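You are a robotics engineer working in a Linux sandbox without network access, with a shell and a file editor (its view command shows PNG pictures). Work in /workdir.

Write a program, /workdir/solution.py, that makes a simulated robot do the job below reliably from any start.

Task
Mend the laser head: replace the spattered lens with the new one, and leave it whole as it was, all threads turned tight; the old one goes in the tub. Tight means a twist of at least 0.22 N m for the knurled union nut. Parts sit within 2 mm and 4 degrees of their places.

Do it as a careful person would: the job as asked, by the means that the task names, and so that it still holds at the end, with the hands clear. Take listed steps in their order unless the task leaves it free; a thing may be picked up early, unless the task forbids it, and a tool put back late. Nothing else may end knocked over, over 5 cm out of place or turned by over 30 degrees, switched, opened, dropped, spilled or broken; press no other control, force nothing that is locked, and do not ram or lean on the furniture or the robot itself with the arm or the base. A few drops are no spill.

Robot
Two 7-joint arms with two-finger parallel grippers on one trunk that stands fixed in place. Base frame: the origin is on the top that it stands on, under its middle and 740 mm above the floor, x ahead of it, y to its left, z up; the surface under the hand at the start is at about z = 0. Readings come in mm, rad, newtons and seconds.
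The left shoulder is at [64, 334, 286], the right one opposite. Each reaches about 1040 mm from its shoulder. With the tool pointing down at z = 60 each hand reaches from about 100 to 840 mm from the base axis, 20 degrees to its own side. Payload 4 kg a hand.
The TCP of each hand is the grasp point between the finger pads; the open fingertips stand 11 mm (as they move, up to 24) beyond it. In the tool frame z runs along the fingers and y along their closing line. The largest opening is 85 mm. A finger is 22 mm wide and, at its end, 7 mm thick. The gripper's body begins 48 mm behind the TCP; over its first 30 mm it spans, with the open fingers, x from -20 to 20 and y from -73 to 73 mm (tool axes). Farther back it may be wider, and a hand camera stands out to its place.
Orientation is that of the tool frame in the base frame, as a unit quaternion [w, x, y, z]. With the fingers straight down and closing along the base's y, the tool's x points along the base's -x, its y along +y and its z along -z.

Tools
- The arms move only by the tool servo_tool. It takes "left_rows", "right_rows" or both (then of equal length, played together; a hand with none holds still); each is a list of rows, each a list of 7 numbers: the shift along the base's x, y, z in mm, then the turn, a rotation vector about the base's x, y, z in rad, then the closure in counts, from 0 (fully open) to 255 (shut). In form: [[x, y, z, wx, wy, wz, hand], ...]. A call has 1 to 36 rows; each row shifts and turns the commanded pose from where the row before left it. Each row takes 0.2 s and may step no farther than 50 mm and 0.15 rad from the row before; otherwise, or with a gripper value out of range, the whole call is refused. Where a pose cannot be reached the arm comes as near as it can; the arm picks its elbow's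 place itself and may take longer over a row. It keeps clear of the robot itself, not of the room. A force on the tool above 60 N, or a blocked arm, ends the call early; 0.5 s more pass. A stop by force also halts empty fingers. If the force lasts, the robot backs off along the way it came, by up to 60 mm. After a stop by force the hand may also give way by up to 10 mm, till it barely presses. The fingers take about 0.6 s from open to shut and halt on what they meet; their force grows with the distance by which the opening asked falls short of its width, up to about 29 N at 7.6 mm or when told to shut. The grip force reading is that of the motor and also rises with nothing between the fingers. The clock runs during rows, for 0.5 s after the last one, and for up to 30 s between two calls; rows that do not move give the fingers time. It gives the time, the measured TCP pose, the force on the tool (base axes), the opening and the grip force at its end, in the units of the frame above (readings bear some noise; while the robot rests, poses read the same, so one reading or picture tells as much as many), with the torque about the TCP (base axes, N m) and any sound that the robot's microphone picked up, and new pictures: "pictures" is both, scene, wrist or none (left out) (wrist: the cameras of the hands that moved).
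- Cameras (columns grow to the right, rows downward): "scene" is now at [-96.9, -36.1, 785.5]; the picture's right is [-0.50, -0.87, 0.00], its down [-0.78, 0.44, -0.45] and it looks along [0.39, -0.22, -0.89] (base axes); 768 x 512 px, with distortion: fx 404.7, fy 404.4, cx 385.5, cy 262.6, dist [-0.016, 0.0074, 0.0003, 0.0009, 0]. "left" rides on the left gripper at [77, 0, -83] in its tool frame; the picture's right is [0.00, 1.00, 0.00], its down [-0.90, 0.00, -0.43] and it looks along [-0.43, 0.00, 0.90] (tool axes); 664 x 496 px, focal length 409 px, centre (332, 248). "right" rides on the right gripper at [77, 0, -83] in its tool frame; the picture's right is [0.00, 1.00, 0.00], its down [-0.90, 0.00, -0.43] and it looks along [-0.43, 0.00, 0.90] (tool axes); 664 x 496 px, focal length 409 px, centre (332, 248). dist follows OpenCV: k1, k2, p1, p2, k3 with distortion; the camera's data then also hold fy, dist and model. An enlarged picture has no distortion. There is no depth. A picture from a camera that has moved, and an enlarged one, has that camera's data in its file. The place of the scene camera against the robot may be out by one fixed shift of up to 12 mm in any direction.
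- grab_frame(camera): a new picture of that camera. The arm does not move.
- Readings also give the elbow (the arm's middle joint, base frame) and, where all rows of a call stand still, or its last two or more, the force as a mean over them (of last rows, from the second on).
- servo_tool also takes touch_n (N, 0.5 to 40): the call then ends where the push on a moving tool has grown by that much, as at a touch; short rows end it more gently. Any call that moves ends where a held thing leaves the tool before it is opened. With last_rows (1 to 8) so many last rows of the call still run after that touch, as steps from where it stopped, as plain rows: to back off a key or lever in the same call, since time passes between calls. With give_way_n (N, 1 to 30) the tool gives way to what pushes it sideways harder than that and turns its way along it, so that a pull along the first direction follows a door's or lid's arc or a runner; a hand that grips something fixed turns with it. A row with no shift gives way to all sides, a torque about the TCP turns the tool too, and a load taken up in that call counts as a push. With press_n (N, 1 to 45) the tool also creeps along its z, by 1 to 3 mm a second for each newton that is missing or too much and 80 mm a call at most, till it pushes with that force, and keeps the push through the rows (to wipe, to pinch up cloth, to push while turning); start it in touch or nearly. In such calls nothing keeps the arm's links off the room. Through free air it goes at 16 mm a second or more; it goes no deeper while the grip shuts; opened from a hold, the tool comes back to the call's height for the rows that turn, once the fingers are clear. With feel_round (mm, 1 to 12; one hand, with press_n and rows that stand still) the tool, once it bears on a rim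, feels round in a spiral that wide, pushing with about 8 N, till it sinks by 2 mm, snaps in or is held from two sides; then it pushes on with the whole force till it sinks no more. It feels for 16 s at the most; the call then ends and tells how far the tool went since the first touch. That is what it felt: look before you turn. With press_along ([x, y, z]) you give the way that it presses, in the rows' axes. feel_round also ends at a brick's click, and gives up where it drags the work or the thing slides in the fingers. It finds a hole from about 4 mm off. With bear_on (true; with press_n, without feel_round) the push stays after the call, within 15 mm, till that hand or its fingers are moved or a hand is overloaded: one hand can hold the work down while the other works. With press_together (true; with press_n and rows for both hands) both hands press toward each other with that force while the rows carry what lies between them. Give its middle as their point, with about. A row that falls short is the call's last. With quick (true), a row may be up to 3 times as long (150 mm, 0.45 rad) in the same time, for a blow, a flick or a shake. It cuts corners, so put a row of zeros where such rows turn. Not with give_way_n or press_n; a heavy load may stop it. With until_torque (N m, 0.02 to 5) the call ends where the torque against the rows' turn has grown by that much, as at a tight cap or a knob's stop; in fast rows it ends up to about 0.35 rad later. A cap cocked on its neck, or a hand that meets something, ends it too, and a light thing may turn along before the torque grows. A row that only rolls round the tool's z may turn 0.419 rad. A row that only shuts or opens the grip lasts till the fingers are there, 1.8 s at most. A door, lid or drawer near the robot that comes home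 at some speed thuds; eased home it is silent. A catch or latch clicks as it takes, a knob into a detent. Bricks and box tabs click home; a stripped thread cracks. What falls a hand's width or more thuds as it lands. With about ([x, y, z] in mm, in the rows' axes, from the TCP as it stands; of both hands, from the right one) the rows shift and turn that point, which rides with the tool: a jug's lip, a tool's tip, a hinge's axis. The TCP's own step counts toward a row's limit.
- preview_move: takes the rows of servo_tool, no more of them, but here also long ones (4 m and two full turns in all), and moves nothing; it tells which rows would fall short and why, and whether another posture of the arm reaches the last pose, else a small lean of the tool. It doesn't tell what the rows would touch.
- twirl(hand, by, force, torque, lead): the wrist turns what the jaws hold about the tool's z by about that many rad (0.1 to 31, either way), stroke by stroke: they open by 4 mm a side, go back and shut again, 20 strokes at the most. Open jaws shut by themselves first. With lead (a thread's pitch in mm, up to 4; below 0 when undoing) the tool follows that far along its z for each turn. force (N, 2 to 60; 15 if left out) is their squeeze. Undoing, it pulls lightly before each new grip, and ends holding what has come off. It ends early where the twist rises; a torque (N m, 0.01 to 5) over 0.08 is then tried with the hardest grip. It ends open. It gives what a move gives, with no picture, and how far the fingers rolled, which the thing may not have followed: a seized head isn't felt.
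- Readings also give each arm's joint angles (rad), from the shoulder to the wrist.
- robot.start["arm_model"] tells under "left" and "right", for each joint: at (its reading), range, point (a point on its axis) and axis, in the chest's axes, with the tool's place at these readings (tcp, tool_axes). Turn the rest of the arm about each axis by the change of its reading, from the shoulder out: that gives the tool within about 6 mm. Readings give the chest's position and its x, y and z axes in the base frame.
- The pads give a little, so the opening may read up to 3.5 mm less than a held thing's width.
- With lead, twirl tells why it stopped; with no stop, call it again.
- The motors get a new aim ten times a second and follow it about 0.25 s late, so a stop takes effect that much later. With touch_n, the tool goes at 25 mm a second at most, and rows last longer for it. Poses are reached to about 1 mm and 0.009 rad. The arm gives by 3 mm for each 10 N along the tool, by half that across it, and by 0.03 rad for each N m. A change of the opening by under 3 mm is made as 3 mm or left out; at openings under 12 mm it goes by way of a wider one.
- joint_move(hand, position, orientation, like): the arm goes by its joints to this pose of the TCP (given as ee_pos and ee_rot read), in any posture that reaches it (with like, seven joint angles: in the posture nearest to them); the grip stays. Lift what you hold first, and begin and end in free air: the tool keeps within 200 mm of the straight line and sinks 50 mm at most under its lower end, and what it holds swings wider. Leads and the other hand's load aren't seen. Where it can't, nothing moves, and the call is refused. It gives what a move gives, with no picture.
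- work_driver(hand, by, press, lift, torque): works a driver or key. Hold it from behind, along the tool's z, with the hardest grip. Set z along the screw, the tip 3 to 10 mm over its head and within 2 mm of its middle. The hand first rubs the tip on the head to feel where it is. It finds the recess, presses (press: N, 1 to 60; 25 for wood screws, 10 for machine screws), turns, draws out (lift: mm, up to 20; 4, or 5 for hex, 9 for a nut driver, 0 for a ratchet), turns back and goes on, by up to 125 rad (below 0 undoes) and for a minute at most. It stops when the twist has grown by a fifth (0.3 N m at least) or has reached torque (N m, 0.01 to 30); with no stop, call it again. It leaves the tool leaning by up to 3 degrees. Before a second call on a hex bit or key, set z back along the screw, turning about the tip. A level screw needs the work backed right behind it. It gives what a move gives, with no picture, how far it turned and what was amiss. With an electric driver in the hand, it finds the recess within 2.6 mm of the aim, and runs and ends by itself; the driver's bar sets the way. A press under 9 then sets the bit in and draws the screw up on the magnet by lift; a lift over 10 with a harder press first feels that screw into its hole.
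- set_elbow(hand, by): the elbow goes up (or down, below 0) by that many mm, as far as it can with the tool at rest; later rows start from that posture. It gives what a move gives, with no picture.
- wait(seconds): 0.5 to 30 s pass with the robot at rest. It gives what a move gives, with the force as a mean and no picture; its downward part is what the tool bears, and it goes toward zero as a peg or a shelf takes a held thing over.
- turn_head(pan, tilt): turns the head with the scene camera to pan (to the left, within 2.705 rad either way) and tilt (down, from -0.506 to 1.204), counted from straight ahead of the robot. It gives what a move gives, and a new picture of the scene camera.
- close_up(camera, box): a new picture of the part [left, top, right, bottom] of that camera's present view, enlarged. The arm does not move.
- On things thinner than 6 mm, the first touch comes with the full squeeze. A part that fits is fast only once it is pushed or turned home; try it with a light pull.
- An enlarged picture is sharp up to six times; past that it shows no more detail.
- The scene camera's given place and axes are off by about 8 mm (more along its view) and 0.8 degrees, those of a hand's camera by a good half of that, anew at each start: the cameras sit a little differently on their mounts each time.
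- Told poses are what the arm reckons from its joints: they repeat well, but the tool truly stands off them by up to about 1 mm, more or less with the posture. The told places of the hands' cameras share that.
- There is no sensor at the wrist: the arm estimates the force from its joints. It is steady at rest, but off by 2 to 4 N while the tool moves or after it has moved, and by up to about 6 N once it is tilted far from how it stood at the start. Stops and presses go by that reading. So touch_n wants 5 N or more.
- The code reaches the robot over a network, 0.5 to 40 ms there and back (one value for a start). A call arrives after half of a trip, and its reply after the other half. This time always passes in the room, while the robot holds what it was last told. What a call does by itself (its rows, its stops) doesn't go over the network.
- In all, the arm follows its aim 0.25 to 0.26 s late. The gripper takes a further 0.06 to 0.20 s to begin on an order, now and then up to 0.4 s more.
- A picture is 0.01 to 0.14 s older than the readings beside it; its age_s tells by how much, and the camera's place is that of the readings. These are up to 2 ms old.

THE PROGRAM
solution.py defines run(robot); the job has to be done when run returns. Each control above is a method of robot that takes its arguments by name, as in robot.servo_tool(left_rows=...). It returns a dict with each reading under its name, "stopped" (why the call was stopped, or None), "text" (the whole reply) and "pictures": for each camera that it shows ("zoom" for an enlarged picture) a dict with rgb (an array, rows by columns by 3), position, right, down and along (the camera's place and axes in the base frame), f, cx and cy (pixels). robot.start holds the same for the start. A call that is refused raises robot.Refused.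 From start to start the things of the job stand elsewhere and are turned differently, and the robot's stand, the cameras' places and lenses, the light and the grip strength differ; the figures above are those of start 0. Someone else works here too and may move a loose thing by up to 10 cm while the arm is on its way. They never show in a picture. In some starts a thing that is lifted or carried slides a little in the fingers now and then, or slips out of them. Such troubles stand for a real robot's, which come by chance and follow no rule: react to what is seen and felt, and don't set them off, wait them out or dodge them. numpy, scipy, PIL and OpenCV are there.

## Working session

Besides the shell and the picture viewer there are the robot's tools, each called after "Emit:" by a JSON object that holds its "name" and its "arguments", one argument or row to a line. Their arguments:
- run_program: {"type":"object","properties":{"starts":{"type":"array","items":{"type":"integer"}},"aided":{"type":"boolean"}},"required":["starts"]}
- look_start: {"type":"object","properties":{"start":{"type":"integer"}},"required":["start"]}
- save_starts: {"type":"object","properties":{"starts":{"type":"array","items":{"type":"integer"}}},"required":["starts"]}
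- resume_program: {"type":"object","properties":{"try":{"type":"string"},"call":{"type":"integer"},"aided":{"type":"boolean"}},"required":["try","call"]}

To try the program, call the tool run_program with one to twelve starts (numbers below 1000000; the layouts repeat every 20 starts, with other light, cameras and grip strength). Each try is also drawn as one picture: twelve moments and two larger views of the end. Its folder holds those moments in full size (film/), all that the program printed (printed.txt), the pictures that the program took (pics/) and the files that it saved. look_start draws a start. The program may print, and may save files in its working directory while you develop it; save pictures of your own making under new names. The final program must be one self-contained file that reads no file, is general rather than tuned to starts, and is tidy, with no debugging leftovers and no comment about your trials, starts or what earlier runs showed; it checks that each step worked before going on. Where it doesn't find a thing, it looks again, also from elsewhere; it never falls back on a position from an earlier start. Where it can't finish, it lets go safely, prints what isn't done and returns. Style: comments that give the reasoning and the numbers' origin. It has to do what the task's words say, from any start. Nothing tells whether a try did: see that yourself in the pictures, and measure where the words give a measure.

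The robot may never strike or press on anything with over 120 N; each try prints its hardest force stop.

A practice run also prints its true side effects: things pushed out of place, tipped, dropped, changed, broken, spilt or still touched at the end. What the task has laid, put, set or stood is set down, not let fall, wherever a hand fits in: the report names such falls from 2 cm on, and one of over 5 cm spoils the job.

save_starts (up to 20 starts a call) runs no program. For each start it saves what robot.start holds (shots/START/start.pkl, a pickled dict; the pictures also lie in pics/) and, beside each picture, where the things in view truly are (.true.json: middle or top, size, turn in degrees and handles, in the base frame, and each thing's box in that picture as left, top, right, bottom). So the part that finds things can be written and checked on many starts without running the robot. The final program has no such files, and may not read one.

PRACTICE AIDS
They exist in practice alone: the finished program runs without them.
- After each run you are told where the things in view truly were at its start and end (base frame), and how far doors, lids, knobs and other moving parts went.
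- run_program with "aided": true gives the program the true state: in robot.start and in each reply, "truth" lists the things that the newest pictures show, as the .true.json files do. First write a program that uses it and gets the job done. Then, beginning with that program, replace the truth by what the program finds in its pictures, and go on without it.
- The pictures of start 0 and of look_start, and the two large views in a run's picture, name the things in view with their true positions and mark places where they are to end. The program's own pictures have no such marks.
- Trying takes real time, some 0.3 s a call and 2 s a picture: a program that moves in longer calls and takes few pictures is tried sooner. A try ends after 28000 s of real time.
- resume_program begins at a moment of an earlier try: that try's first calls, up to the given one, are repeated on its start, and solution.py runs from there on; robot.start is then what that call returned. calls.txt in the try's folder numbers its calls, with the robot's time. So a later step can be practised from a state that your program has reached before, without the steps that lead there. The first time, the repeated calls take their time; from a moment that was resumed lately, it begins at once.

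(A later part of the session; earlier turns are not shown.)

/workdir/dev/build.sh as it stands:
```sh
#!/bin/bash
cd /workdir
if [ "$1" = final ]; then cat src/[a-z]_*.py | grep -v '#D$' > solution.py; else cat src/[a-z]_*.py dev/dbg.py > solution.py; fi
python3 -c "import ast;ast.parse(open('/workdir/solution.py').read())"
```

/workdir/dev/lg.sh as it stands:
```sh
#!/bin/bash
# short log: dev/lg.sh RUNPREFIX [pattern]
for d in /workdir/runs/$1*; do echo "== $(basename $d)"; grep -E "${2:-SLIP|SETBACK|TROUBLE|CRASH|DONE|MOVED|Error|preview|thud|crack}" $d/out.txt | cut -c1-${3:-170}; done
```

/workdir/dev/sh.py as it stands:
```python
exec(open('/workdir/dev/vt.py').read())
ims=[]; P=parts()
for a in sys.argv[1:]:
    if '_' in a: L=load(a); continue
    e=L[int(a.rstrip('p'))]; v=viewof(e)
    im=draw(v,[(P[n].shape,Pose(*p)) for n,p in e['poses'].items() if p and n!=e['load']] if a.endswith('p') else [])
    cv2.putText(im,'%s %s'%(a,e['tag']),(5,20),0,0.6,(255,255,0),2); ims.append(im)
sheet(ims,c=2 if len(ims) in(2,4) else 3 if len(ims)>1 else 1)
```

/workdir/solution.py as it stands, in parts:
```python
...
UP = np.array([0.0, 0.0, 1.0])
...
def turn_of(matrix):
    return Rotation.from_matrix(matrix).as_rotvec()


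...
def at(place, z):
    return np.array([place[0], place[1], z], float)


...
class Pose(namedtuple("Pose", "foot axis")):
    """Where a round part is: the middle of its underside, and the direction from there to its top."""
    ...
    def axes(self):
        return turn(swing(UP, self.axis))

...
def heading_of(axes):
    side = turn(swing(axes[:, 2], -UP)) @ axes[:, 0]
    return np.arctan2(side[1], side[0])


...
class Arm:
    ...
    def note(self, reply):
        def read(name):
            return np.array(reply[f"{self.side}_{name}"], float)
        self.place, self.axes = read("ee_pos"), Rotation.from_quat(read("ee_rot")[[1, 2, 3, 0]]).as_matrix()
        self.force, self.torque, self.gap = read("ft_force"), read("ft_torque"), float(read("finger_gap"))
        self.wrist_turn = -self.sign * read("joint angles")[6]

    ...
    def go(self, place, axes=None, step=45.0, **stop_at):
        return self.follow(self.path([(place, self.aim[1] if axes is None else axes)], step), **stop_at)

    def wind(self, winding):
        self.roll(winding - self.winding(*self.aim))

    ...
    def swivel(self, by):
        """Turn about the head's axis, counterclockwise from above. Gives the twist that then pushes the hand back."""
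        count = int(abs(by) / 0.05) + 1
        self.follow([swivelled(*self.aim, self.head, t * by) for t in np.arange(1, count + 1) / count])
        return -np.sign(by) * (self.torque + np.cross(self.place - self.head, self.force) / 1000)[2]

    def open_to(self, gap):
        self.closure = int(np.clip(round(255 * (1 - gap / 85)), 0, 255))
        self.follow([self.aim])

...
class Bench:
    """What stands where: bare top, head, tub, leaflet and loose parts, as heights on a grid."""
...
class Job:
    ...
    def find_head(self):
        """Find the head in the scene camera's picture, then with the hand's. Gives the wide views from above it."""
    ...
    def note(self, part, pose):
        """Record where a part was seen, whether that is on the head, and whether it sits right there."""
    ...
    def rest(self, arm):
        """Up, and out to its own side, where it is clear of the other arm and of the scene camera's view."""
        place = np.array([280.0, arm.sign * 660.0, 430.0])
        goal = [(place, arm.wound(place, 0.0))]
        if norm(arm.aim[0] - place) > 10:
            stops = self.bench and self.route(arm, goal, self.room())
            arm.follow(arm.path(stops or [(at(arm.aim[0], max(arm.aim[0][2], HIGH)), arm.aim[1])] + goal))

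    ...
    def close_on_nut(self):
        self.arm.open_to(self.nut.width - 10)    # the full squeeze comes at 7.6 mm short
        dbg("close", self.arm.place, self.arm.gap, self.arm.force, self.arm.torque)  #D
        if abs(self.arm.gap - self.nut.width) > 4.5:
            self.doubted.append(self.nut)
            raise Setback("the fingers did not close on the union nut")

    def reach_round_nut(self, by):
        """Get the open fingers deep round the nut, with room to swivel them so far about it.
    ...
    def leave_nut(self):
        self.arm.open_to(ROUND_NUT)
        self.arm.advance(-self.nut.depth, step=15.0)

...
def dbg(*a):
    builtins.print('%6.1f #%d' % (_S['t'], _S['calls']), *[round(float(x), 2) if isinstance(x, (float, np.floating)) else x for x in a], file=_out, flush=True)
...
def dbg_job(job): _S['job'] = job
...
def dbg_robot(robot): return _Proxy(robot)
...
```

```bash
cd /workdir; dev/lg.sh 019 "twists|stroke True|pull|loosened" 330 | awk '/pull/{printf "%s%s%s ", $4,"/",$0~/xx/?"":"" ; p=1; next} {if(p){print ""; p=0}; print}' | cut -c1-330
```

```text
== 019_start10
 115.5 #66 loosened 0.11
3.4/ 
 482.7 #273 stroke True -2.41 [-0.01 -0.1   0.27] [ 1.4 -0.5  0.1]
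 529.1 #327 twists -0.28 [-0.02  0.1   0.13  0.24 -0.04  0.08  0.25  0.08  0.25  0.14  0.   -0.11 -0.1   0.05  0.04  0.15  0.05  0.08  0.21  0.15  0.17  0.17  0.37  0.36  0.42  0.45  0.35  0.26  0.19  0.1   0.34  0.3   0.33  0.35  0.22  0.26 -0.03  0.2   0.24  0.19  0.33
 572.0 #346 stroke True 2.09 [-0.01 -0.13 -0.31] [ 1.5 -0.4  2.2]
 589.4 #361 twists -0.39 [0.35 0.58 0.62] 54.0 [ 1.1 -1.6  1.6]
== 019_start11
 116.7 #66 loosened 0.14
3.8/ 
 440.8 #261 stroke True -1.56 [ 0.3  -0.03  0.13] [ 0.4 -1.9 -1.4]
 485.5 #315 twists -0.2 [ 0.11  0.07  0.06  0.06  0.12  0.22  0.14 -0.08 -0.01  0.1   0.2   0.04 -0.03  0.09  0.02  0.12  0.16  0.07  0.02  0.05  0.1   0.03 -0.02 -0.1  -0.18 -0.13 -0.05 -0.04 -0.01  0.03  0.12  0.05 -0.01  0.12  0.17  0.26  0.17  0.13  0.17  0.05  0.08
 561.2 #340 stroke True -2.4 [-0.06 -0.05  0.16] [0.5 0.5 0.3]
 607.1 #394 twists -0.08 [ 0.13  0.04 -0.04 -0.11 -0.13  0.    0.05  0.    0.02 -0.18  0.   -0.02  0.07  0.1   0.18  0.03  0.04 -0.02  0.01 -0.    0.06 -0.13 -0.13 -0.28 -0.2  -0.1  -0.1  -0.02 -0.14 -0.16 -0.19 -0.21 -0.15 -0.15 -0.19 -0.18 -0.13 -0.24 -0.13 -0.12 -0.2
 629.4 #407 stroke True 2.05 [ 0.1  -0.05 -0.46] [ 0.4 -2.   1. ]
 648.6 #425 twists -0.1 [0.36 0.33 0.38 0.43 0.49 0.48] 53.6 [-1.   4.4 -2.2]
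== 019_start12
 118.9 #66 loosened 0.08
0.3/ 0.6/ 0.6/ 0.3/ 0.1/ 0.3/ 
 383.8 #166 loosened 0.01
3.8/ 
 683.7 #365 stroke True 1.01 [ 0.1   0.17 -0.33] [2.1 0.  1.5]
 699.5 #380 twists 0.08 [0.36 0.58 0.51] 53.7 [1.4 1.7 0.1]
== 019_start13
 119.1 #66 loosened 0.03
0.3/ 0.3/ 0.1/ 0.1/ 0.1/ 0.2/ 
 388.9 #166 loosened -0.01
3.1/ 
 595.3 #325 stroke True 2.2 [ 0.2  -0.05  0.05] [ 1.  -1.4  2.1]
 641.9 #379 twists 0.33 [-0.11 -0.01 -0.03 -0.16 -0.14 -0.18 -0.12 -0.1  -0.01  0.01 -0.05 -0.17 -0.22 -0.18 -0.17 -0.25 -0.24 -0.16 -0.15 -0.14 -0.11 -0.08 -0.01 -0.06 -0.19 -0.18 -0.21 -0.26 -0.33 -0.25 -0.21 -0.15 -0.35 -0.41 -0.3  -0.37 -0.33 -0.38 -0.37 -0.3  -0.3
 728.4 #410 stroke True -2.37 [ 0.15  0.01 -0.3 ] [1.5 0.6 2.1]
 760.1 #444 twists 0.33 [0.42 0.39 0.35 0.42 0.5  0.21 0.19 0.19 0.32 0.38 0.3  0.32 0.21 0.13 0.08 0.05 0.02 0.09 0.17 0.45 0.42 0.56] 53.1 [ 3.4 -0.9  2.6]
== 019_start14
 116.6 #66 loosened -0.01
3.0/ 
 495.1 #277 stroke True -0.36 [-0.09  0.12  0.01] [ 0.8  0.8 -0.2]
 517.2 #303 twists -0.1 [0.07 0.13 0.21 0.19 0.16 0.19 0.2  0.25 0.29 0.37 0.42 0.43 0.45 0.48] 53.2 [ 5.4  1.7 -0.1]
== 019_start15
 115.4 #66 loosened -0.2
3.7/ 
 522.2 #285 stroke True 1.29 [-0.04 -0.08 -0.1 ] [1.1 0.1 0.8]
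 541.7 #304 twists 0.48 [0.42 0.43 0.45 0.42 0.39 0.45 0.48] 53.2 [2.6 1.4 2. ]
== 019_start16
 117.4 #66 loosened -0.02
3.2/ 
 608.5 #356 stroke True 1.26 [-0.18 -0.16 -0.49] [ 0.4  1.7 -0.3]
 625.2 #372 twists 0.0 [0.26 0.46 0.44 0.48] 53.3 [ 2.4 -0.1 -1.2]
== 019_start4
 112.0 #66 loosened 0.5
0.1/ 0.1/ 0.4/ 0.4/ 0.1/ 0.0/ 
 378.3 #166 loosened 0.12
3.3/ 
1053.9 #657 stroke True 1.41 [ 0.44  0.13 -0.41] [-0.2 -3.9  0.1]
1076.4 #681 twists 0.0 [0.09 0.22 0.26 0.3  0.4  0.19 0.37 0.24 0.28 0.31 0.53 0.5 ] 54.0 [-1.  -1.1 -1.5]
== 019_start6
 118.4 #66 loosened -0.0
1.2/ 1.1/ 1.7/ 1.1/ 2.2/ 2.1/ 
 385.2 #166 loosened 0.11
3.3/ 
1176.6 #725 stroke True 1.17 [ 0.01 -0.2   0.08] [-0.2 -0.7 -0.5]
1220.6 #779 twists -0.15 [ 0.07  0.05  0.01  0.05  0.1   0.11  0.1   0.19  0.13  0.17  0.25  0.2   0.23  0.29  0.17  0.15  0.14  0.17  0.15  0.18  0.21  0.15  0.23  0.16  0.13  0.13  0.1   0.1   0.04  0.11  0.09  0.11  0.06  0.08  0.05  0.04  0.03 -0.    0.07  0.09  0.11
1322.6 #816 stroke True 1.13 [-0.23 -0.11  0.09] [ 0.5  0.6 -0.8]
1366.6 #870 twists 0.05 [-0.08 -0.06 -0.07 -0.04 -0.04 -0.05 -0.03 -0.03 -0.06 -0.1  -0.07 -0.08 -0.12 -0.03 -0.01 -0.06 -0.03 -0.02 -0.05  0.02  0.04  0.09  0.14  0.06  0.06  0.01  0.01  0.04  0.07  0.03  0.01  0.02 -0.    0.01  0.02  0.02 -0.04  0.    0.01  0.05  0.02
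1390.5 #883 stroke True 0.9 [-0.2  -0.12 -0.25] [ 0.8  1.6 -0.7]
1414.6 #910 twists 0.18 [0.15 0.23 0.18 0.29 0.27 0.24 0.26 0.29 0.27 0.21 0.24 0.26 0.14 0.52 0.59] 53.6 [ 3.3  2.3 -0.2]
== 019_start7
 114.5 #66 loosened 0.12
2.9/ 
 876.0 #518 stroke True 1.21 [-0.11  0.03 -0.33] [-0.2  1.4  0.5]
 899.0 #543 twists 0.24 [-0.04  0.16  0.22  0.26  0.22  0.19  0.24  0.18  0.23  0.26  0.25  0.45  0.6 ] 53.1 [4.  3.5 0.7]
== 019_start8
 114.4 #66 loosened 0.19
0.2/ 0.2/ 0.1/ -0.2/ 0.0/ 0.1/ 
 382.4 #166 loosened 0.04
3.1/ 
 749.0 #420 stroke True 1.11 [ 0.01  0.1  -0.15] [1.2 0.7 1.8]
 768.9 #441 twists 0.23 [0.25 0.2  0.17 0.3  0.08 0.12 0.47 0.37 0.53] 52.8 [4.  3.8 2.7]
== 019_start9
 117.4 #66 loosened 0.19
3.1/ 
 517.9 #285 stroke True 1.48 [-0.05 -0.1  -0.25] [-0.1  0.1  0.3]
 539.5 #307 twists -0.22 [0.38 0.29 0.4  0.41 0.42 0.31 0.29 0.31 0.46 0.47] 52.8 [ 2.2 -2.5  1.5]
```

```bash
cd /workdir && grep -vE "judge|pic |best|in hand" runs/019_start14/out.txt | cut -c1-200 | tail -28; grep -E "pull|close" runs/019_start8/out.txt | head -30
```

```text
 388.3 #231 SEE union nut c [328.67 236.42  16.63] tilt 0.55 sure 0.87 ERR [ 0.7  0.4 -1.4] true tilt 0
 394.8 #235 STEP load union nut ['new lens', 'nozzle'] []
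 394.8 #236 GRIP union nut c [328.93 236.17  37.56] tilt 0.41 sure 0.86 ERR [-0.1  0.2 -0.4] true tilt 0
 400.2 #240 GRIP union nut c [225.3   99.68 220.15] tilt 0.25 sure 0.88 ERR [0.3 0.7 0.2] true tilt 0
 402.1 #242 GRIP union nut c [225.4  100.55 191.16] tilt 0.08 sure 0.88 ERR [ 0.4  0.6 -0.8] true tilt 0
 412.0 #245    stopped: stopped in row 3 (left hand): the force on the tool changed by as much as was asked; the commanded pose now lies on the row's line, as far a
 412.0 #245 on head union nut 0.45 [0.  0.7 0.5]
 414.2 #248 SEE union nut c [225.13 100.22 119.84] tilt 1.06 sure 0.94 ERR [ 0.1  0.2 -0.2] true tilt 0
 414.2 #248 STEP load None ['new lens', 'nozzle', 'union nut'] []
 422.2 #253    stopped: stopped in row 7 (left hand): the force on the tool changed by as much as was asked; the commanded pose now lies on the row's line, as far a
 422.2 #253 tip [225.4  99.7 144. ] [ 0.5  1.1 -0.5]
 426.2 #258 close [225.2  99.9 145.9] 53.5 [ 1.1  1.9 -1.5] [-0.32  0.08  0.02]
 434.5 #259 stroke False -2.4 [-0.07 -0.03 -0.12] [ 1.2 -0.2 -0.6]
 446.7 #264 close [225.3  99.9 147. ] 53.2 [ 0.2  1.5 -1.1] [-0.14 -0.04 -0.01]
 455.8 #265 stroke False -2.4 [-0.29  0.06  0.04] [3.6 1.1 0. ]
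 467.4 #270 close [225.2  99.3 147.2] 53.5 [ 1.9  1.2 -0.5] [-0.11  0.09 -0.03]
 477.4 #271 stroke False -2.4 [-0.04  0.06 -0.04] [ 2.9  1.6 -1.3]
 488.7 #276 close [225.2  99.4 149.6] 50.4 [-0.2  2.9  8.6] [ 0.02  0.07 -0.13]
 495.1 #277    stopped: stopped in row 21 (left hand): the torque grew by the amount asked; the commanded pose is now the measured one
 495.1 #277 stroke True -0.36 [-0.09  0.12  0.01] [ 0.8  0.8 -0.2]
 497.2 #280 SEE union nut c [225.31  99.54 116.14] tilt 1.74 sure 0.96 ERR [ 0.3 -0.5  0.1] true tilt 0
 507.1 #289 close [229.1  92.  128.8] 53.2 [0.7 0.5 0.4] [-0.03  0.02 -0.09]
 517.2 #303 twists -0.1 [0.07 0.13 0.21 0.19 0.16 0.19 0.2  0.25 0.29 0.37 0.42 0.43 0.45 0.48] 53.2 [ 5.4  1.7 -0.1]
 519.6 #306 SEE union nut c [225.32  98.32 116.46] tilt 0.54 sure 0.88 ERR [ 0.3 -1.7  0.5] true tilt 0
 519.6 #306 STEP load None ['new lens', 'nozzle', 'union nut'] []
 524.5 #310 tub (array([226., -85.]), np.float64(1.5707963267948966))
 524.5 #311 SEE spattered lens c [224.37 -84.38  10.65] tilt 0.59 sure 0.74 ERR [-0.6 -0.4 -1.4] true tilt 0
 529.8 #313 DONE []
 110.5 #65 close [181.8  -6.8 128.2] 53.9 [ 4.4 -0.5  3.6] [0.29 0.08 0.08]
 135.3 #78 close [175.1   0.1 146.9] 50.8 [1.4 2.5 6.1] [-0.11  0.23  0.01]
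 154.3 #84 close [175.    0.2 144. ] 53.2 [-1.6  1.7  2.5] [-0.43 -0.18  0.  ]
 173.4 #90 close [175.5   0.  143.8] 53.5 [1.6 1.8 4. ] [-0.32  0.36  0.03]
 192.3 #96 close [175.6  -0.1 143.6] 53.9 [0.2 1.3 8.6] [-0.14  0.   -0.02]
 211.2 #102 close [175.7  -0.1 143.8] 53.5 [2.5 1.3 9.2] [-0.06  0.33  0.13]
 230.1 #108 close [175.7  -0.  143.7] 52.8 [ 0.6  1.2 11.5] [-0.1   0.05  0.06]
 249.1 #114 close [175.6   0.1 143.4] 53.5 [ 0.6  3.1 13.2] [-0.27  0.22  0.04]
 250.2 #115 pull 0.2 [2.9 0.9 3.7] 53.5
 270.3 #122 close [175.5  -0.2 143.6] 53.9 [ 3.8  3.7 15.5] [-0.46  0.44 -0.11]
 271.4 #123 pull 0.2 [4.1 2.1 6. ] 53.9
 291.6 #130 close [175.8  -0.4 143.6] 53.9 [ 2.9  3.9 19.2] [-0.27  0.23 -0.04]
 292.8 #131 pull 0.1 [3.  2.1 9.8] 53.9
 312.8 #138 close [175.8  -0.6 143.7] 53.5 [ 3.4  3.  20.1] [-0.21  0.28  0.  ]
 313.9 #139 pull -0.2 [ 3.6  0.8 10. ] 53.5
 333.9 #146 close [176.3  -1.  143.5] 52.8 [ 2.5  1.7 24.3] [-0.12  0.12 -0.01]
 335.0 #147 pull 0.0 [ 2.2  0.9 14.6] 52.8
 355.1 #154 close [176.5  -0.9 143.3] 53.5 [ 3.4  5.1 26.5] [-0.37  0.05 -0.02]
 356.2 #155 pull 0.1 [ 1.8  3.9 16.4] 53.5
 378.5 #165 close [181.6  -6.  126.2] 52.8 [1.8 1.  1.2] [-0.18  0.39  0.22]
 402.8 #178 close [175.4   0.6 145.2] 53.9 [0.8 1.8 0.5] [-0.34  0.16 -0.12]
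 403.9 #179 pull 3.1 [ 1.3  2.3 -0.6] 53.9
 652.1 #389 close [175.2   0.  146.6] 53.5 [5.1 0.9 1.8] [-0.24  0.39  0.03]
 670.6 #395 close [175.1  -0.1 146.6] 52.8 [3.2 0.2 2.4] [-0.1   0.15  0.04]
 689.1 #401 close [174.9  -0.5 146.7] 53.5 [0.4 1.1 0.9] [-0.21 -0.03  0.06]
 708.0 #407 close [174.7  -0.7 149.5] 51.1 [-0.6  1.5  7. ] [-0.04 -0.08  0.04]
 727.1 #413 close [175.   -0.4 148.4] 51.1 [1.6 0.9 4.6] [-0.09  0.21 -0.01]
 746.1 #419 close [174.9  -0.6 147.7] 51.4 [3.2 1.7 1.9] [-0.3   0.54  0.07]
 762.5 #432 close [176.5  -7.9 126.9] 53.9 [4.7 1.3 2.6] [-0.22  0.26  0.03]
```

```bash
cd /workdir && tail -3 runs/019_start14/calls.txt | cut -c1-300; cat > dev/x4.py <<'EOF'
def _run(robot):
    robot = dbg_robot(robot); job = Job(robot); dbg_job(job)
    left=job.arm
    views = job.find_head(); job.bench=Bench(views,left.head)
    for part in job.stack: job.note(part, Pose(at(left.head, part.seat), UP))
    arm=left; nut=job.nut
    arm.go(at(arm.head,300)); arm.wind(0.0)
    def raw(tag,row,n=35):
        r=robot.wait(seconds=1); arm.note(r); p,a=arm.place,arm.axes
        r=robot.servo_tool(left_rows=[row+[0]]*n); r=robot.wait(seconds=1); arm.note(r)
        dbg(tag,'want',np.array(row[:3])*n,np.array(row[3:])*n*1000,'got',arm.place-p,turn_of(arm.axes@a.T)*1000)
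    for k in range(3): raw('z.03',[0,0,0.03,0,0,0])
    for k in range(2): raw('z.06',[0,0,0.06,0,0,0])
    for k in range(2): raw('z.14',[0,0,0.14,0,0,0])
    for k in range(2): raw('w.0004',[0,0,0,0.0004,0,0])
    for k in range(2): raw('w-.0004',[0,0,0,-0.0004,0,0])
    for k in range(2):
        raw('roll+',[0,0,0.033,0,0,0.06]); raw('roll-',[0,0,0.033,0,0,-0.06])
    arm.aim=arm.place,arm.axes
    job.reach_round_nut(0.8); job.close_on_nut(); arm.swivel(0.8)
    def tq(): return (arm.torque + np.cross(arm.place - arm.head, arm.force) / 1000)[2]
    for k in range(14):
        a=[arm.swivel(-0.02) for _ in range(4)]; h=heading_of(arm.axes); f=arm.force; g=arm.gap
        arm.open_to(60); b=tq(); dh=heading_of(arm.axes)-h
        dbg('probe',np.array(a),'open',b,'diff',a[-1]-b,'spring',dh*1000,f,arm.force,g)
        job.close_on_nut()
    job.leave_nut(); job.rest(arm)
EOF
dev/build.sh; cat dev/x4.py >> solution.py
```

```text
311 524.6 s close_up
312 525.1 s preview_move
313 529.8 s servo_tool
```

Emit:
{"name": "run_program", "arguments": {
  "starts": [14,13],
  "aided": true
}}

```text
start 14: the program ran to its end; ended at 307 s after 172 calls; force stops 0; side effects: none; picture: runs/020_start14/film.png
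truly, at the start (base frame, mm): new lens middle [68.0, 97.0, 8.0], turned 42.0 degrees; welding nozzle middle [225.0, 100.0, 150.0], turned -90.0 degrees; knurled union nut middle [225.0, 100.0, 114.0], turned -90.0 degrees; used tub top [225.0, -85.0, 4.0], turned -90.0 degrees; laser head leaflet middle [502.0, 85.0, 133.0], turned -98.0 degrees; optics pad middle [220.0, 270.0, 3.0], turned -90.0 degrees; tub middle [225.0, -85.0, 16.0], turned -90.0 degrees
truly, at the end (base frame, mm): new lens middle [68.0, 97.0, 8.0], turned 42.0 degrees; welding nozzle middle [225.0, 100.0, 150.0], turned -90.0 degrees; knurled union nut middle [225.0, 100.0, 114.0], turned -90.0 degrees; used tub top [225.0, -85.0, 4.0], turned -90.0 degrees

start 13: the program ran to its end; ended at 309 s after 172 calls; force stops 0; side effects: none; picture: runs/020_start13/film.png
truly, at the start (base frame, mm): new lens middle [268.0, -9.0, 8.0], turned 81.0 degrees; welding nozzle middle [175.0, 0.0, 150.0], turned -90.0 degrees; knurled union nut middle [175.0, 0.0, 114.0], turned -90.0 degrees; used tub top [175.0, -185.0, 4.0], turned -90.0 degrees; laser head leaflet middle [461.0, 53.0, 133.0], turned -105.0 degrees
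truly, at the end (base frame, mm): new lens middle [268.0, -9.0, 8.0], turned 81.0 degrees; welding nozzle middle [175.0, 0.0, 150.0], turned -90.0 degrees; knurled union nut middle [175.0, 0.0, 114.0], turned -90.0 degrees; used tub top [175.0, -185.0, 4.0], turned -90.0 degrees
```

```bash
cd /workdir; dev/lg.sh 020 "want|probe" 230
```

```text
== 020_start13
  68.1 #35 z.03 want [0.   0.   1.05] [0 0 0] got [0. 0. 0.] [0. 0. 0.]
  78.7 #38 z.03 want [0.   0.   1.05] [0 0 0] got [0. 0. 0.] [0. 0. 0.]
  89.3 #41 z.03 want [0.   0.   1.05] [0 0 0] got [0. 0. 0.] [0. 0. 0.]
  99.9 #44 z.06 want [0.  0.  2.1] [0 0 0] got [0.1 0.1 4. ] [0. 0. 0.]
 110.5 #47 z.06 want [0.  0.  2.1] [0 0 0] got [-0.1  0.   2.8] [0. 0. 0.]
 121.2 #50 z.14 want [0.  0.  4.9] [0 0 0] got [0.2 0.2 4.1] [0. 0. 0.]
 131.8 #53 z.14 want [0.  0.  4.9] [0 0 0] got [ 0.  -0.1  2.7] [0. 0. 0.]
 142.4 #56 w.0004 want [0 0 0] [14.  0.  0.] got [0.2 0.  0.9] [ 8.82 -1.48  2.78]
 153.0 #59 w.0004 want [0 0 0] [14.  0.  0.] got [ 0.1 -0.2  0. ] [17.66 -2.93 -1.2 ]
 163.6 #62 w-.0004 want [0 0 0] [-14.   0.   0.] got [-0.2  0.  -0.3] [-8.84  1.5  -1.61]
 174.2 #65 w-.0004 want [0 0 0] [-14.   0.   0.] got [0.  0.1 0. ] [-17.64   2.96   0.02]
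 184.9 #68 roll+ want [0.   0.   1.16] [   0.    0. 2100.] got [-0.1 -0.3 -0.4] [  -1.43   -1.96 2104.78]
 195.5 #71 roll- want [0.   0.   1.16] [    0.     0. -2100.] got [-0.5  0.1  0.1] [   -0.79     0.97 -2097.57]
 206.1 #74 roll+ want [0.   0.   1.16] [   0.    0. 2100.] got [ 0.5  0.  -0.2] [   3.63    2.96 2099.39]
 216.7 #77 roll- want [0.   0.   1.16] [    0.     0. -2100.] got [-0.3 -0.6  0.3] [   -2.41     0.25 -2101.01]
 232.4 #89 probe [0.1  0.24 0.23 0.35] open 0.15 diff 0.2 spring -6.62 [ 2.6 -1.7  5.3] [ 3.2 -0.9  2.6] 53.8
 237.3 #95 probe [0.16 0.14 0.01 0.27] open 0.1 diff 0.17 spring 0.0 [ 2.4 -3.6  4.3] [ 2.3 -1.2  4.2] 53.8
 242.3 #101 probe [0.13 0.21 0.24 0.3 ] open 0.22 diff 0.08 spring 0.0 [ 4.7 -3.3  2. ] [4.4 0.5 2.8] 53.8
 247.6 #107 probe [0.19 0.16 0.25 0.28] open 0.17 diff 0.11 spring -7.43 [ 1.1 -2.7  4.3] [ 3.1 -0.8  4.8] 53.8
 252.7 #113 probe [0.31 0.29 0.23 0.35] open 0.29 diff 0.06 spring 0.0 [ 1.4 -2.7  4.8] [2.8 0.5 3.5] 53.8
 257.5 #119 probe [0.5  0.49 0.54 0.63] open 0.25 diff 0.38 spring -10.35 [ 1.7 -2.2  3.6] [ 2.7 -1.   3.6] 53.1
 263.2 #125 probe [0.4  0.54 0.48 0.54] open 0.3 diff 0.25 spring 0.0 [ 0.9 -3.3  2.6] [ 4.4 -1.6  3.1] 53.1
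 268.6 #131 probe [0.49 0.45 0.43 0.39] open 0.11 diff 0.28 spring -8.68 [ 1.2 -2.2  3.6] [ 3.2 -0.3  4.2] 53.1
 273.9 #137 probe [0.53 0.54 0.64 0.44] open 0.07 diff 0.37 spring -8.04 [-0.2 -0.8  1.4] [ 2.4 -0.3  3. ] 53.1
 278.8 #143 probe [0.26 0.37 0.46 0.47] open 0.17 diff 0.31 spring -10.46 [ 0.3 -4.2  4.6] [2.2 0.8 3.1] 52.8
 283.6 #149 probe [0.54 0.58 0.66 0.68] open 0.34 diff 0.34 spring -16.34 [4.2 0.2 2.8] [3.8 0.6 2.9] 52.8
 289.1 #155 probe [0.8  1.19 1.23 1.06] open 0.19 diff 0.87 spring -26.6 [4.7 1.4 4.4] [ 2.2 -1.8  4.3] 53.8
 294.2 #161 probe [0.72 0.75 0.67 0.71] open 0.22 diff 0.49 spring -13.33 [2.4 1.8 3.5] [ 3.6 -0.4  2.1] 54.1
 299.5 #167 probe [0.79 0.47 0.64 0.63] open 0.14 diff 0.49 spring -8.88 [5.1 2.1 3.2] [3.1 0.8 3.3] 54.1
== 020_start14
  66.3 #35 z.03 want [0.   0.   1.05] [0 0 0] got [ 0.   0.  -0.1] [0. 0. 0.]
  76.9 #38 z.03 want [0.   0.   1.05] [0 0 0] got [ 0.   0.  -0.1] [0. 0. 0.]
  87.4 #41 z.03 want [0.   0.   1.05] [0 0 0] got [0.1 0.  0.1] [0. 0. 0.]
  98.0 #44 z.06 want [0.  0.  2.1] [0 0 0] got [0.  0.1 3.9] [0. 0. 0.]
 108.5 #47 z.06 want [0.  0.  2.1] [0 0 0] got [-0.1 -0.1  3. ] [0. 0. 0.]
 119.0 #50 z.14 want [0.  0.  4.9] [0 0 0] got [-0.1 -0.1  3.8] [0. 0. 0.]
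 129.6 #53 z.14 want [0.  0.  4.9] [0 0 0] got [0.1 0.1 3.8] [0. 0. 0.]
 140.1 #56 w.0004 want [0 0 0] [14.  0.  0.] got [ 0.  -0.1  0. ] [ 6.24 -1.03 -0.  ]
 150.7 #59 w.0004 want [0 0 0] [14.  0.  0.] got [-0.1 -0.2 -0.1] [18.72 -3.08 -0.01]
 161.2 #62 w-.0004 want [0 0 0] [-14.   0.   0.] got [0. 0. 0.] [-8.94  0.19 -0.01]
 171.7 #65 w-.0004 want [0 0 0] [-14.   0.   0.] got [0.1 0.2 0. ] [-17.79   4.85   0.02]
 182.3 #68 roll+ want [0.   0.   1.16] [   0.    0. 2100.] got [-0.1  0.  -0.2] [   3.44   -3.17 2102.63]
 192.8 #71 roll- want [0.   0.   1.16] [    0.     0. -2100.] got [-0.1 -0.2 -0.1] [    0.64     5.75 -2095.46]
 203.3 #74 roll+ want [0.   0.   1.16] [   0.    0. 2100.] got [0.2 0.2 0.2] [  -0.54   -0.35 2096.54]
 213.9 #77 roll- want [0.   0.   1.16] [    0.     0. -2100.] got [-0.5 -0.2 -0.2] [    3.88    -0.39 -2099.24]
 229.9 #89 probe [0.05 0.14 0.17 0.1 ] open 0.05 diff 0.04 spring -2.09 [2.3 4.9 3. ] [ 2.5  1.2 -0.1] 54.0
 235.1 #95 probe [0.04 0.03 0.02 0.07] open 0.04 diff 0.04 spring -0.0 [3.6 4.3 2.7] [ 3.1  1.3 -0.5] 54.0
 240.2 #101 probe [ 0.09  0.2   0.13 -0.01] open -0.04 diff 0.03 spring 0.0 [2.2 3.1 2.9] [ 2.4  0.6 -0.4] 54.0
 245.8 #107 probe [0.01 0.04 0.07 0.09] open 0.03 diff 0.06 spring -2.07 [1.9 3.9 2.6] [ 1.9  0.8 -0.6] 54.0
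 251.2 #113 probe [0.13 0.23 0.17 0.11] open -0.01 diff 0.11 spring 0.0 [4.2 1.4 3.1] [ 2.2 -0.6  0. ] 54.0
 256.7 #119 probe [0.13 0.22 0.22 0.3 ] open 0.1 diff 0.2 spring 0.0 [4.2 3.3 3. ] [2.1 0.9 0.1] 54.0
 261.8 #125 probe [0.37 0.4  0.46 0.52] open 0.23 diff 0.29 spring -12.67 [4.8 3.1 3.6] [ 3.1  1.1 -0.3] 54.0
 267.2 #131 probe [0.44 0.39 0.36 0.45] open 0.13 diff 0.32 spring 0.0 [ 4.2  5.  -0.1] [ 1.4  0.4 -0.1] 54.0
 272.5 #137 probe [0.49 0.37 0.45 0.44] open 0.05 diff 0.39 spring 0.0 [ 5.   5.  -0.1] [ 1.8  0.8 -0.3] 54.0
 277.2 #143 probe [0.53 0.48 0.6  0.59] open 0.11 diff 0.48 spring -15.94 [ 4.7  3.4 -0.2] [ 1.8  0.5 -0.7] 54.0
 282.6 #149 probe [0.49 0.57 0.66 0.4 ] open 0.09 diff 0.31 spring 0.0 [ 6.3  2.  -1.2] [ 2.   1.1 -1.3] 53.5
 287.9 #155 probe [0.32 0.36 0.31 0.27] open 0.03 diff 0.24 spring 0.0 [ 4.6 -2.7 -0.4] [ 1.7 -0.3 -0.8] 53.2
 292.8 #161 probe [0.29 0.47 0.57 0.56] open 0.07 diff 0.49 spring -18.92 [ 5.  -0.2 -1. ] [ 1.8  0.5 -0.7] 53.2
 298.3 #167 probe [0.57 0.78 0.77 0.67] open 0.04 diff 0.63 spring -18.66 [ 4.4  3.2 -0.7] [ 1.6  0.5 -1.4] 53.5
```

```bash
cd /workdir && grep -vE "judge|close|stroke|best|in hand|stopped: stopped|look_round|pull|twists" runs/019_start6/out.txt | awk '/ pic /{p=$4; next} {print p, $0}' | cut -c1-165 | sed -n 14,135p
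```

```text
18  412.2 #185 GRIP union nut c [224.88  50.44 229.79] tilt 0.1 sure 0.84 ERR [-0.1  0.4 -0.2] true tilt 0
20  420.3 #191 GRIP union nut c [-79.92 128.46  28.95] tilt 0.48 sure 0.89 ERR [ 0.1 -0.5 -0.1] true tilt 0
20  423.6 #193 set down union nut [-80. 128.   0.] [0. 0. 1.] -0.25
21  425.9 #196 SEE union nut c [-79.87 128.07  16.84] tilt 0.78 sure 0.84 ERR [ 0.1 -0.9 -1.2] true tilt 0
21  425.9 #196 STEP load None ['spattered lens', 'nozzle'] []
22  430.6 #200 SEE nozzle c [224.62  50.78 148.36] tilt 0.36 sure 0.79 ERR [-0.4  0.8 -1.6] true tilt 0
22  437.7 #204 STEP load nozzle ['spattered lens'] []
23  437.7 #205 GRIP nozzle c [224.59  50.09 170.38] tilt 0.25 sure 0.85 ERR [ 0.6 -0.9  0.4] true tilt 0
25  446.4 #211 GRIP nozzle c [314.67 364.27  54.16] tilt 0.43 sure 0.82 ERR [0.7 0.3 1.2] true tilt 0
25  449.8 #213 set down nozzle [314. 364.   0.] [-0.  0.  1.] 0.47
26  452.7 #216 SEE nozzle c [313.35 363.91  41.32] tilt 0.28 sure 0.77 ERR [ 0.4 -0.1 -0.7] true tilt 0
26  452.7 #216 STEP load None ['spattered lens'] []
27  457.1 #220 SEE spattered lens c [225.28  49.47 107.14] tilt 0.06 sure 0.89 ERR [ 0.3 -0.5  0.1] true tilt 0
27  463.4 #224 STEP load spattered lens [] []
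27  465.8 #227 tub (array([ 226., -135.]), np.float64(1.5707963267948966))
29  465.8 #228 GRIP spattered lens c [ 224.67 -130.35  148.37] tilt 0.86 sure 0.94 ERR [ 0.7 -0.3  0.4] true tilt 0
31  472.4 #234 GRIP spattered lens c [ 225.9  -134.78   24.06] tilt 0.29 sure 0.89 ERR [-0.1 -0.8  0.1] true tilt 1
31  475.9 #236 set down spattered lens [ 226. -135.    4.] [0. 0. 1.] 0.46
32  478.0 #239 SEE spattered lens c [ 225.74 -135.48   11.46] tilt 0.85 sure 0.75 ERR [-0.3 -0.5 -0.5] true tilt 0
32  478.0 #239 STEP load None [] []
34  493.0 #247 SEE new lens c [131.58 144.99   6.97] tilt 0.11 sure 0.89 ERR [-0.4 -0.  -1. ] true tilt 0
34  499.0 #251 STEP load new lens [] []
35  499.0 #252 GRIP new lens c [130.73 145.24  27.63] tilt 0.87 sure 0.88 ERR [-0.3  0.2 -0.4] true tilt 0
36  502.7 #256 GRIP new lens c [223.41  49.1  131.4 ] tilt 0.37 sure 0.9 ERR [-0.6  0.1 -0.6] true tilt 0
37  504.5 #258 GRIP new lens c [223.33  49.48 115.99] tilt 0.3 sure 0.92 ERR [-0.7  0.5 -0. ] true tilt 0
37  507.9 #260 on head new lens 0.19 [ 1.3 -2.7  1.4]
38  509.9 #263 SEE new lens c [223.96  50.22 106.56] tilt 0.41 sure 0.88 ERR [-1.   0.2 -0.4] true tilt 0
39  509.9 #264 head [223.8   49.97  -0.  ] 0.77
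39  509.9 #264 STEP load None ['new lens'] []
41  520.5 #272 SEE nozzle c [313.29 363.63  41.12] tilt 0.34 sure 0.78 ERR [ 0.3 -0.4 -0.9] true tilt 0
41  527.6 #276 STEP load nozzle ['new lens'] []
42  527.6 #277 GRIP nozzle c [313.43 363.7   62.13] tilt 0.11 sure 0.82 ERR [ 0.4 -0.3  0.1] true tilt 0
42  529.3 #279 SLIP the nozzle slipped out of the fingers [313.6  364.23 113.83]
42  531.6 #281 STEP load None ['new lens'] ['nozzle', 'new lens']
44  535.5 #286 SEE nozzle c [315.32 361.38  39.28] tilt 0.3 sure 0.71 ERR [ 0.3 -0.6 -2.7] true tilt 0
46  539.3 #291 SEE nozzle c [314.97 361.62  40.81] tilt 0.46 sure 0.75 ERR [-0.  -0.4 -1.2] true tilt 0
48  543.8 #296 SEE nozzle c [314.55 362.4   40.73] tilt 0.36 sure 0.79 ERR [-0.4  0.4 -1.3] true tilt 0
48  543.8 #296 STEP load None ['new lens'] ['new lens']
50  548.0 #301 SEE new lens c [225.51  49.69 108.71] tilt 50.97 sure 0.59 ERR [ 0.5 -0.3  1.7] true tilt 0
52  553.8 #306 SEE new lens c [164.53  58.91  31.46] tilt 78.58 sure 0.73 ERR [-60.5   8.9 -75.5] true tilt 0
54  559.8 #311 SEE new lens c [164.53  58.91  31.46] tilt 78.58 sure 0.0 ERR [-60.5   8.9 -75.5] true tilt 0
56  564.5 #316 SEE new lens c [164.53  58.91  31.46] tilt 78.58 sure 0.0 ERR [-60.5   8.9 -75.5] true tilt 0
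58  573.2 #321 SEE new lens c [164.53  58.91  31.46] tilt 78.58 sure 0.0 ERR [-60.5   8.9 -75.5] true tilt 0
58  573.2 #321 STEP load None [] []
58  579.2 #325    preview: right hand would fall short: row 6, 7, 8, 9, 10 (row 6: the arm would meet the robot's body; short by 28.0 mm and 0.052 rad; another postu
58  579.2 #326    preview: right hand would fall short: row 7, 8, 9, 10 (row 7: the arm would meet the robot's body; short by 128.0 mm and 0.262 rad; another posture
59  586.8 #329 ABOUT spattered lens c [325.3  -14.53  19.65] tilt 24.04 sure 0.67 ERR [ 99.3 120.5   7.6] true tilt 0
59  586.8 #329 ABOUT new lens c [319.03  -2.78  20.93] tilt 76.47 sure 0.76 ERR [ 94.  -52.8 -86.1] true tilt 0
59  586.8 #329 SETBACK the spattered lens and the new lens had been moved
59  595.1 #331 STEP load None [] []
59  595.1 #331 SETBACK no hand gets at the spattered lens
59  598.2 #333 STEP load None [] ['spattered lens']
59  598.2 #334    preview: right hand would fall short: row 2, 3, 4, 5, 6, 7, 8 (row 2: the arm would meet the robot's body; short by 28.0 mm and 0.052 rad; another 
59  598.2 #335    preview: right hand would fall short: row 2, 3, 4, 5, 6, 7, 8 (row 2: the arm would meet the robot's body; short by 28.0 mm and 0.052 rad; another 
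61  611.2 #342 SEE spattered lens c [ 224.14 -135.27   10.01] tilt 1.08 sure 0.68 ERR [-1.9 -0.3 -2. ] true tilt 0
63  616.9 #347 SEE spattered lens c [ 225.38 -135.27   10.34] tilt 0.6 sure 0.72 ERR [-0.6 -0.3 -1.7] true tilt 0
65  621.5 #352 SEE spattered lens c [ 226.28 -135.48   10.87] tilt 0.48 sure 0.7 ERR [ 0.3 -0.5 -1.1] true tilt 0
67  626.0 #357 SEE spattered lens c [ 226.91 -135.98    9.56] tilt 1.27 sure 0.68 ERR [ 0.9 -1.  -2.4] true tilt 0
69  635.4 #362 SEE spattered lens c [ 226.07 -136.02   10.48] tilt 0.68 sure 0.69 ERR [ 0.1 -1.  -1.5] true tilt 0
69  635.4 #362 STEP load None [] []
69  635.4 #362 SETBACK no hand gets at the new lens
69  639.2 #364 STEP load None [] ['new lens']
71  642.9 #369 SEE new lens c [223.35  50.98 104.81] tilt 76.33 sure 0.62 ERR [-1.7  1.  -2.2] true tilt 0
73  649.7 #374 SEE new lens c [170.27  68.26  35.23] tilt 80.07 sure 0.7 ERR [-54.7  18.3 -71.8] true tilt 0
75  655.9 #379 SEE new lens c [170.27  68.26  35.23] tilt 80.07 sure 0.0 ERR [-54.7  18.3 -71.8] true tilt 0
77  660.8 #384 SEE new lens c [170.27  68.26  35.23] tilt 80.07 sure 0.0 ERR [-54.7  18.3 -71.8] true tilt 0
79  669.4 #389 SEE new lens c [170.27  68.26  35.23] tilt 80.07 sure 0.0 ERR [-54.7  18.3 -71.8] true tilt 0
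79  669.4 #389 STEP load None [] []
80  677.2 #393 ABOUT new lens c [303.47  49.    23.4 ] tilt 79.22 sure 0.62 ERR [ 78.5  -1.  -83.6] true tilt 0
80  677.2 #393 SETBACK the new lens had been moved
80  677.2 #393 STEP load None [] []
80  681.5 #395    preview: left hand would fall short: row 2, 3 (row 2: joint 4 at its end (1 is at the shoulder); short by 14.0 mm and 0.105 rad; another posture of
80  681.5 #396    preview: left hand would fall short: row 2 (row 2: joint 4 at its end (1 is at the shoulder); short by 7.0 mm and 0.052 rad; another posture of the
82  691.3 #401 SEE new lens c [303.47  49.    23.4 ] tilt 79.22 sure 0.0 ERR [ 78.5  -1.  -83.6] true tilt 0
82  691.3 #401 SETBACK the new lens is not where it should be
82  693.9 #403 STEP load None [] ['new lens']
84  697.4 #408 SEE new lens c [227.    49.84 110.99] tilt 75.23 sure 0.66 ERR [ 2.  -0.2  4. ] true tilt 0
86  705.0 #413 SEE new lens c [225.5   49.8  107.58] tilt 74.58 sure 0.65 ERR [ 0.5 -0.2  0.6] true tilt 0
88  711.1 #418 SEE new lens c [241.38 107.43  31.24] tilt 78.62 sure 0.61 ERR [ 16.4  57.4 -75.8] true tilt 0
90  717.0 #423 SEE new lens c [228.23  49.16 103.61] tilt 98.22 sure 0.6 ERR [ 3.2 -0.8 -3.4] true tilt 0
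92  727.4 #428 SEE new lens c [201.09  -9.01  26.68] tilt 79.34 sure 0.6 ERR [-23.9 -59.  -80.3] true tilt 0
92  727.4 #428 STEP load None ['new lens?'] []
93  742.4 #434 SEE new lens c [223.68  51.08 106.17] tilt 129.28 sure 0.68 ERR [-1.3  1.1 -0.8] true tilt 0
93  742.4 #434 SETBACK the new lens lies otherwise than it seemed
93  745.9 #436 STEP load None ['new lens?'] []
94  759.3 #442 SEE new lens c [137.96  75.12  35.88] tilt 109.72 sure 0.79 ERR [-87.   25.1 -71.1] true tilt 0
94  759.3 #442 SETBACK the new lens lies otherwise than it seemed
94  764.0 #444 STEP load None [] []
96  770.7 #450 SEE new lens c [137.96  75.12  35.88] tilt 109.72 sure 0.0 ERR [-87.   25.1 -71.1] true tilt 0
96  770.7 #450 SETBACK the new lens is not where it should be
96  773.4 #452 STEP load None [] ['new lens']
99  782.3 #461 SEE new lens c [224.68  49.07 107.68] tilt 66.55 sure 0.72 ERR [-0.3 -0.9  0.7] true tilt 0
101  790.1 #466 SEE new lens c [166.01  59.84  33.23] tilt 78.6 sure 0.67 ERR [-59.    9.8 -73.8] true tilt 0
103  796.5 #471 SEE new lens c [224.38  48.9  108.04] tilt 50.77 sure 0.64 ERR [-0.6 -1.1  1. ] true tilt 0
105  802.0 #476 SEE new lens c [287.23  44.31  29.29] tilt 79.76 sure 0.67 ERR [ 62.2  -5.7 -77.7] true tilt 0
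107  812.4 #481 SEE new lens c [213.05  -8.47  31.47] tilt 80.0 sure 0.61 ERR [-12.  -58.5 -75.5] true tilt 0
107  812.4 #481 STEP load None [] []
107  812.4 #481 SETBACK no hand gets at the new lens
107  816.9 #483 STEP load None [] ['new lens']
109  820.8 #488 SEE new lens c [226.55  49.99 110.2 ] tilt 69.74 sure 0.74 ERR [ 1.6 -0.   3.2] true tilt 0
111  827.8 #493 SEE new lens c [164.95  67.96  27.69] tilt 82.2 sure 0.7 ERR [-60.   18.  -79.3] true tilt 0
113  834.1 #498 SEE new lens c [234.47 109.97  29.23] tilt 80.33 sure 0.57 ERR [  9.5  60.  -77.8] true tilt 0
115  840.0 #503 SEE new lens c [224.49  49.86 107.62] tilt 72.87 sure 0.64 ERR [-0.5 -0.1  0.6] true tilt 0
117  850.5 #508 SEE new lens c [211.52  -8.15  30.97] tilt 80.18 sure 0.57 ERR [-13.5 -58.1 -76. ] true tilt 0
117  850.5 #508 STEP load None [] []
117  853.5 #510    preview: left hand would fall short: row 13 (row 13: the arm would meet the robot's body; short by 18.0 mm and 0.0 rad; another posture of the arm
117  853.5 #511    preview: left hand would fall short: row 14 (row 14: the arm would meet the robot's body; short by 17.0 mm and 0.0 rad; another posture of the arm
119  873.7 #517 SEE new lens c [164.95  67.96  27.69] tilt 82.2 sure 0.0 ERR [-60.   18.  -79.3] true tilt 0
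119  873.7 #517 SETBACK the new lens is not where it should be
119  876.3 #519 STEP load None [] ['new lens']
122  891.3 #529 SEE new lens c [224.93  49.17 107.49] tilt 55.26 sure 0.74 ERR [-0.1 -0.8  0.5] true tilt 0
124  896.7 #534 SEE new lens c [164.42  58.57  32.09] tilt 77.65 sure 0.65 ERR [-60.6   8.6 -74.9] true tilt 0
126  902.8 #539 SEE new lens c [224.85  49.09 107.09] tilt 49.98 sure 0.67 ERR [-0.2 -0.9  0.1] true tilt 0
128  908.6 #544 SEE new lens c [225.15  49.4  106.14] tilt 49.8 sure 0.65 ERR [ 0.2 -0.6 -0.9] true tilt 0
130  918.7 #549 SEE new lens c [209.17 -15.28  24.48] tilt 102.19 sure 0.59 ERR [-15.8 -65.3 -82.5] true tilt 0
130  918.7 #549 STEP load None ['new lens?'] []
131  929.0 #553 SEE new lens c [294.16 112.82  34.3 ] tilt 68.1 sure 0.78 ERR [ 69.2  62.8 -72.7] true tilt 0
131  929.0 #553 SETBACK the new lens lies otherwise than it seemed
131  933.4 #555 STEP load None [] []
133  940.9 #561 SEE new lens c [294.16 112.82  34.3 ] tilt 68.1 sure 0.0 ERR [ 69.2  62.8 -72.7] true tilt 0
133  940.9 #561 SETBACK the new lens is not where it should be
133  943.7 #563 STEP load None [] ['new lens']
```

```bash
cd /workdir && python3 dev/sh.py 019_start6 49 50 52p 59p 61 80p; sed -n '/ pic 49 /,/ pic 53 /p' runs/019_start6/out.txt | cut -c1-150
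```

```text
 548.0 #300 pic 49 look_round
 548.0 #300 judge new lens [232.19  47.59 116.95] -> [221.2   50.85 110.31] tilt 72.56 0.42 0.42
 548.0 #300 judge new lens [247.64  43.45 116.95] -> [247.37  44.49 116.89] tilt 83.37 0.0 0.0
 548.0 #300 judge new lens [ 225.56 -138.26   17.95] -> [ 223.54 -130.39   16.18] tilt 108.92 0.0 0.0
 548.0 #300 judge new lens [ 223.63 -139.06   17.95] -> [ 222.86 -129.17   17.97] tilt 116.65 0.0 0.0
 548.0 #300 judge new lens [220.73  50.69 116.95] -> [222.14  50.8  106.58] tilt 108.36 0.31 0.31
 548.0 #301 pic 50 examine
 548.0 #301 judge new lens [221.2   50.85 110.31] -> [219.82  50.91 103.99] tilt 50.97 0.59 0.59
 548.0 #301 judge new lens [232.02  48.94 116.95] -> [220.88  53.38 108.82] tilt 73.62 0.36 0.36
 548.0 #301 judge new lens [230.75  47.28 116.95] -> [219.81  52.95 106.53] tilt 73.36 0.33 0.33
 548.0 #301 judge new lens [222.89  49.4  116.95] -> [217.67  50.65 105.92] tilt 64.81 0.53 0.53
 548.0 #301 judge new lens [223.16  51.47 116.95] -> [232.15  48.49 117.3 ] tilt 103.17 0.36 0.36
 548.0 #301 SEE new lens c [225.51  49.69 108.71] tilt 50.97 sure 0.59 ERR [ 0.5 -0.3  1.7] true tilt 0
 551.8 #303 best left 2.8 [225.51  49.69 165.16] 0.8 [ 0.  0. -1.] 1
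 553.8 #305 pic 51 look_round
 553.8 #306 pic 52 examine
 553.8 #306 judge new lens [219.82  50.91 103.99] -> [219.47  50.96 102.41] tilt 50.58 0.63 0.63
 553.8 #306 judge new lens [250.62  40.42 116.95] -> [249.27  38.58 115.12] tilt 81.91 0.07 0.07
 553.8 #306 judge new lens [251.42  42.35 116.95] -> [251.52  42.73 115.45] tilt 82.29 0.08 0.08
 553.8 #306 judge new lens [154.66  63.41  17.95] -> [175.13  64.98  32.18] tilt 78.96 0.89 0.67
 553.8 #306 judge new lens [155.73  67.41  17.95] -> [171.88  59.04  29.98] tilt 78.58 0.83 0.73
 553.8 #306 SEE new lens c [164.53  58.91  31.46] tilt 78.58 sure 0.73 ERR [-60.5   8.9 -75.5] true tilt 0
 556.3 #308 best left 2.8 [225.51  49.69 165.16] -0.8 [ 0.  0. -1.] 1
 559.8 #310 pic 53 look_round
```

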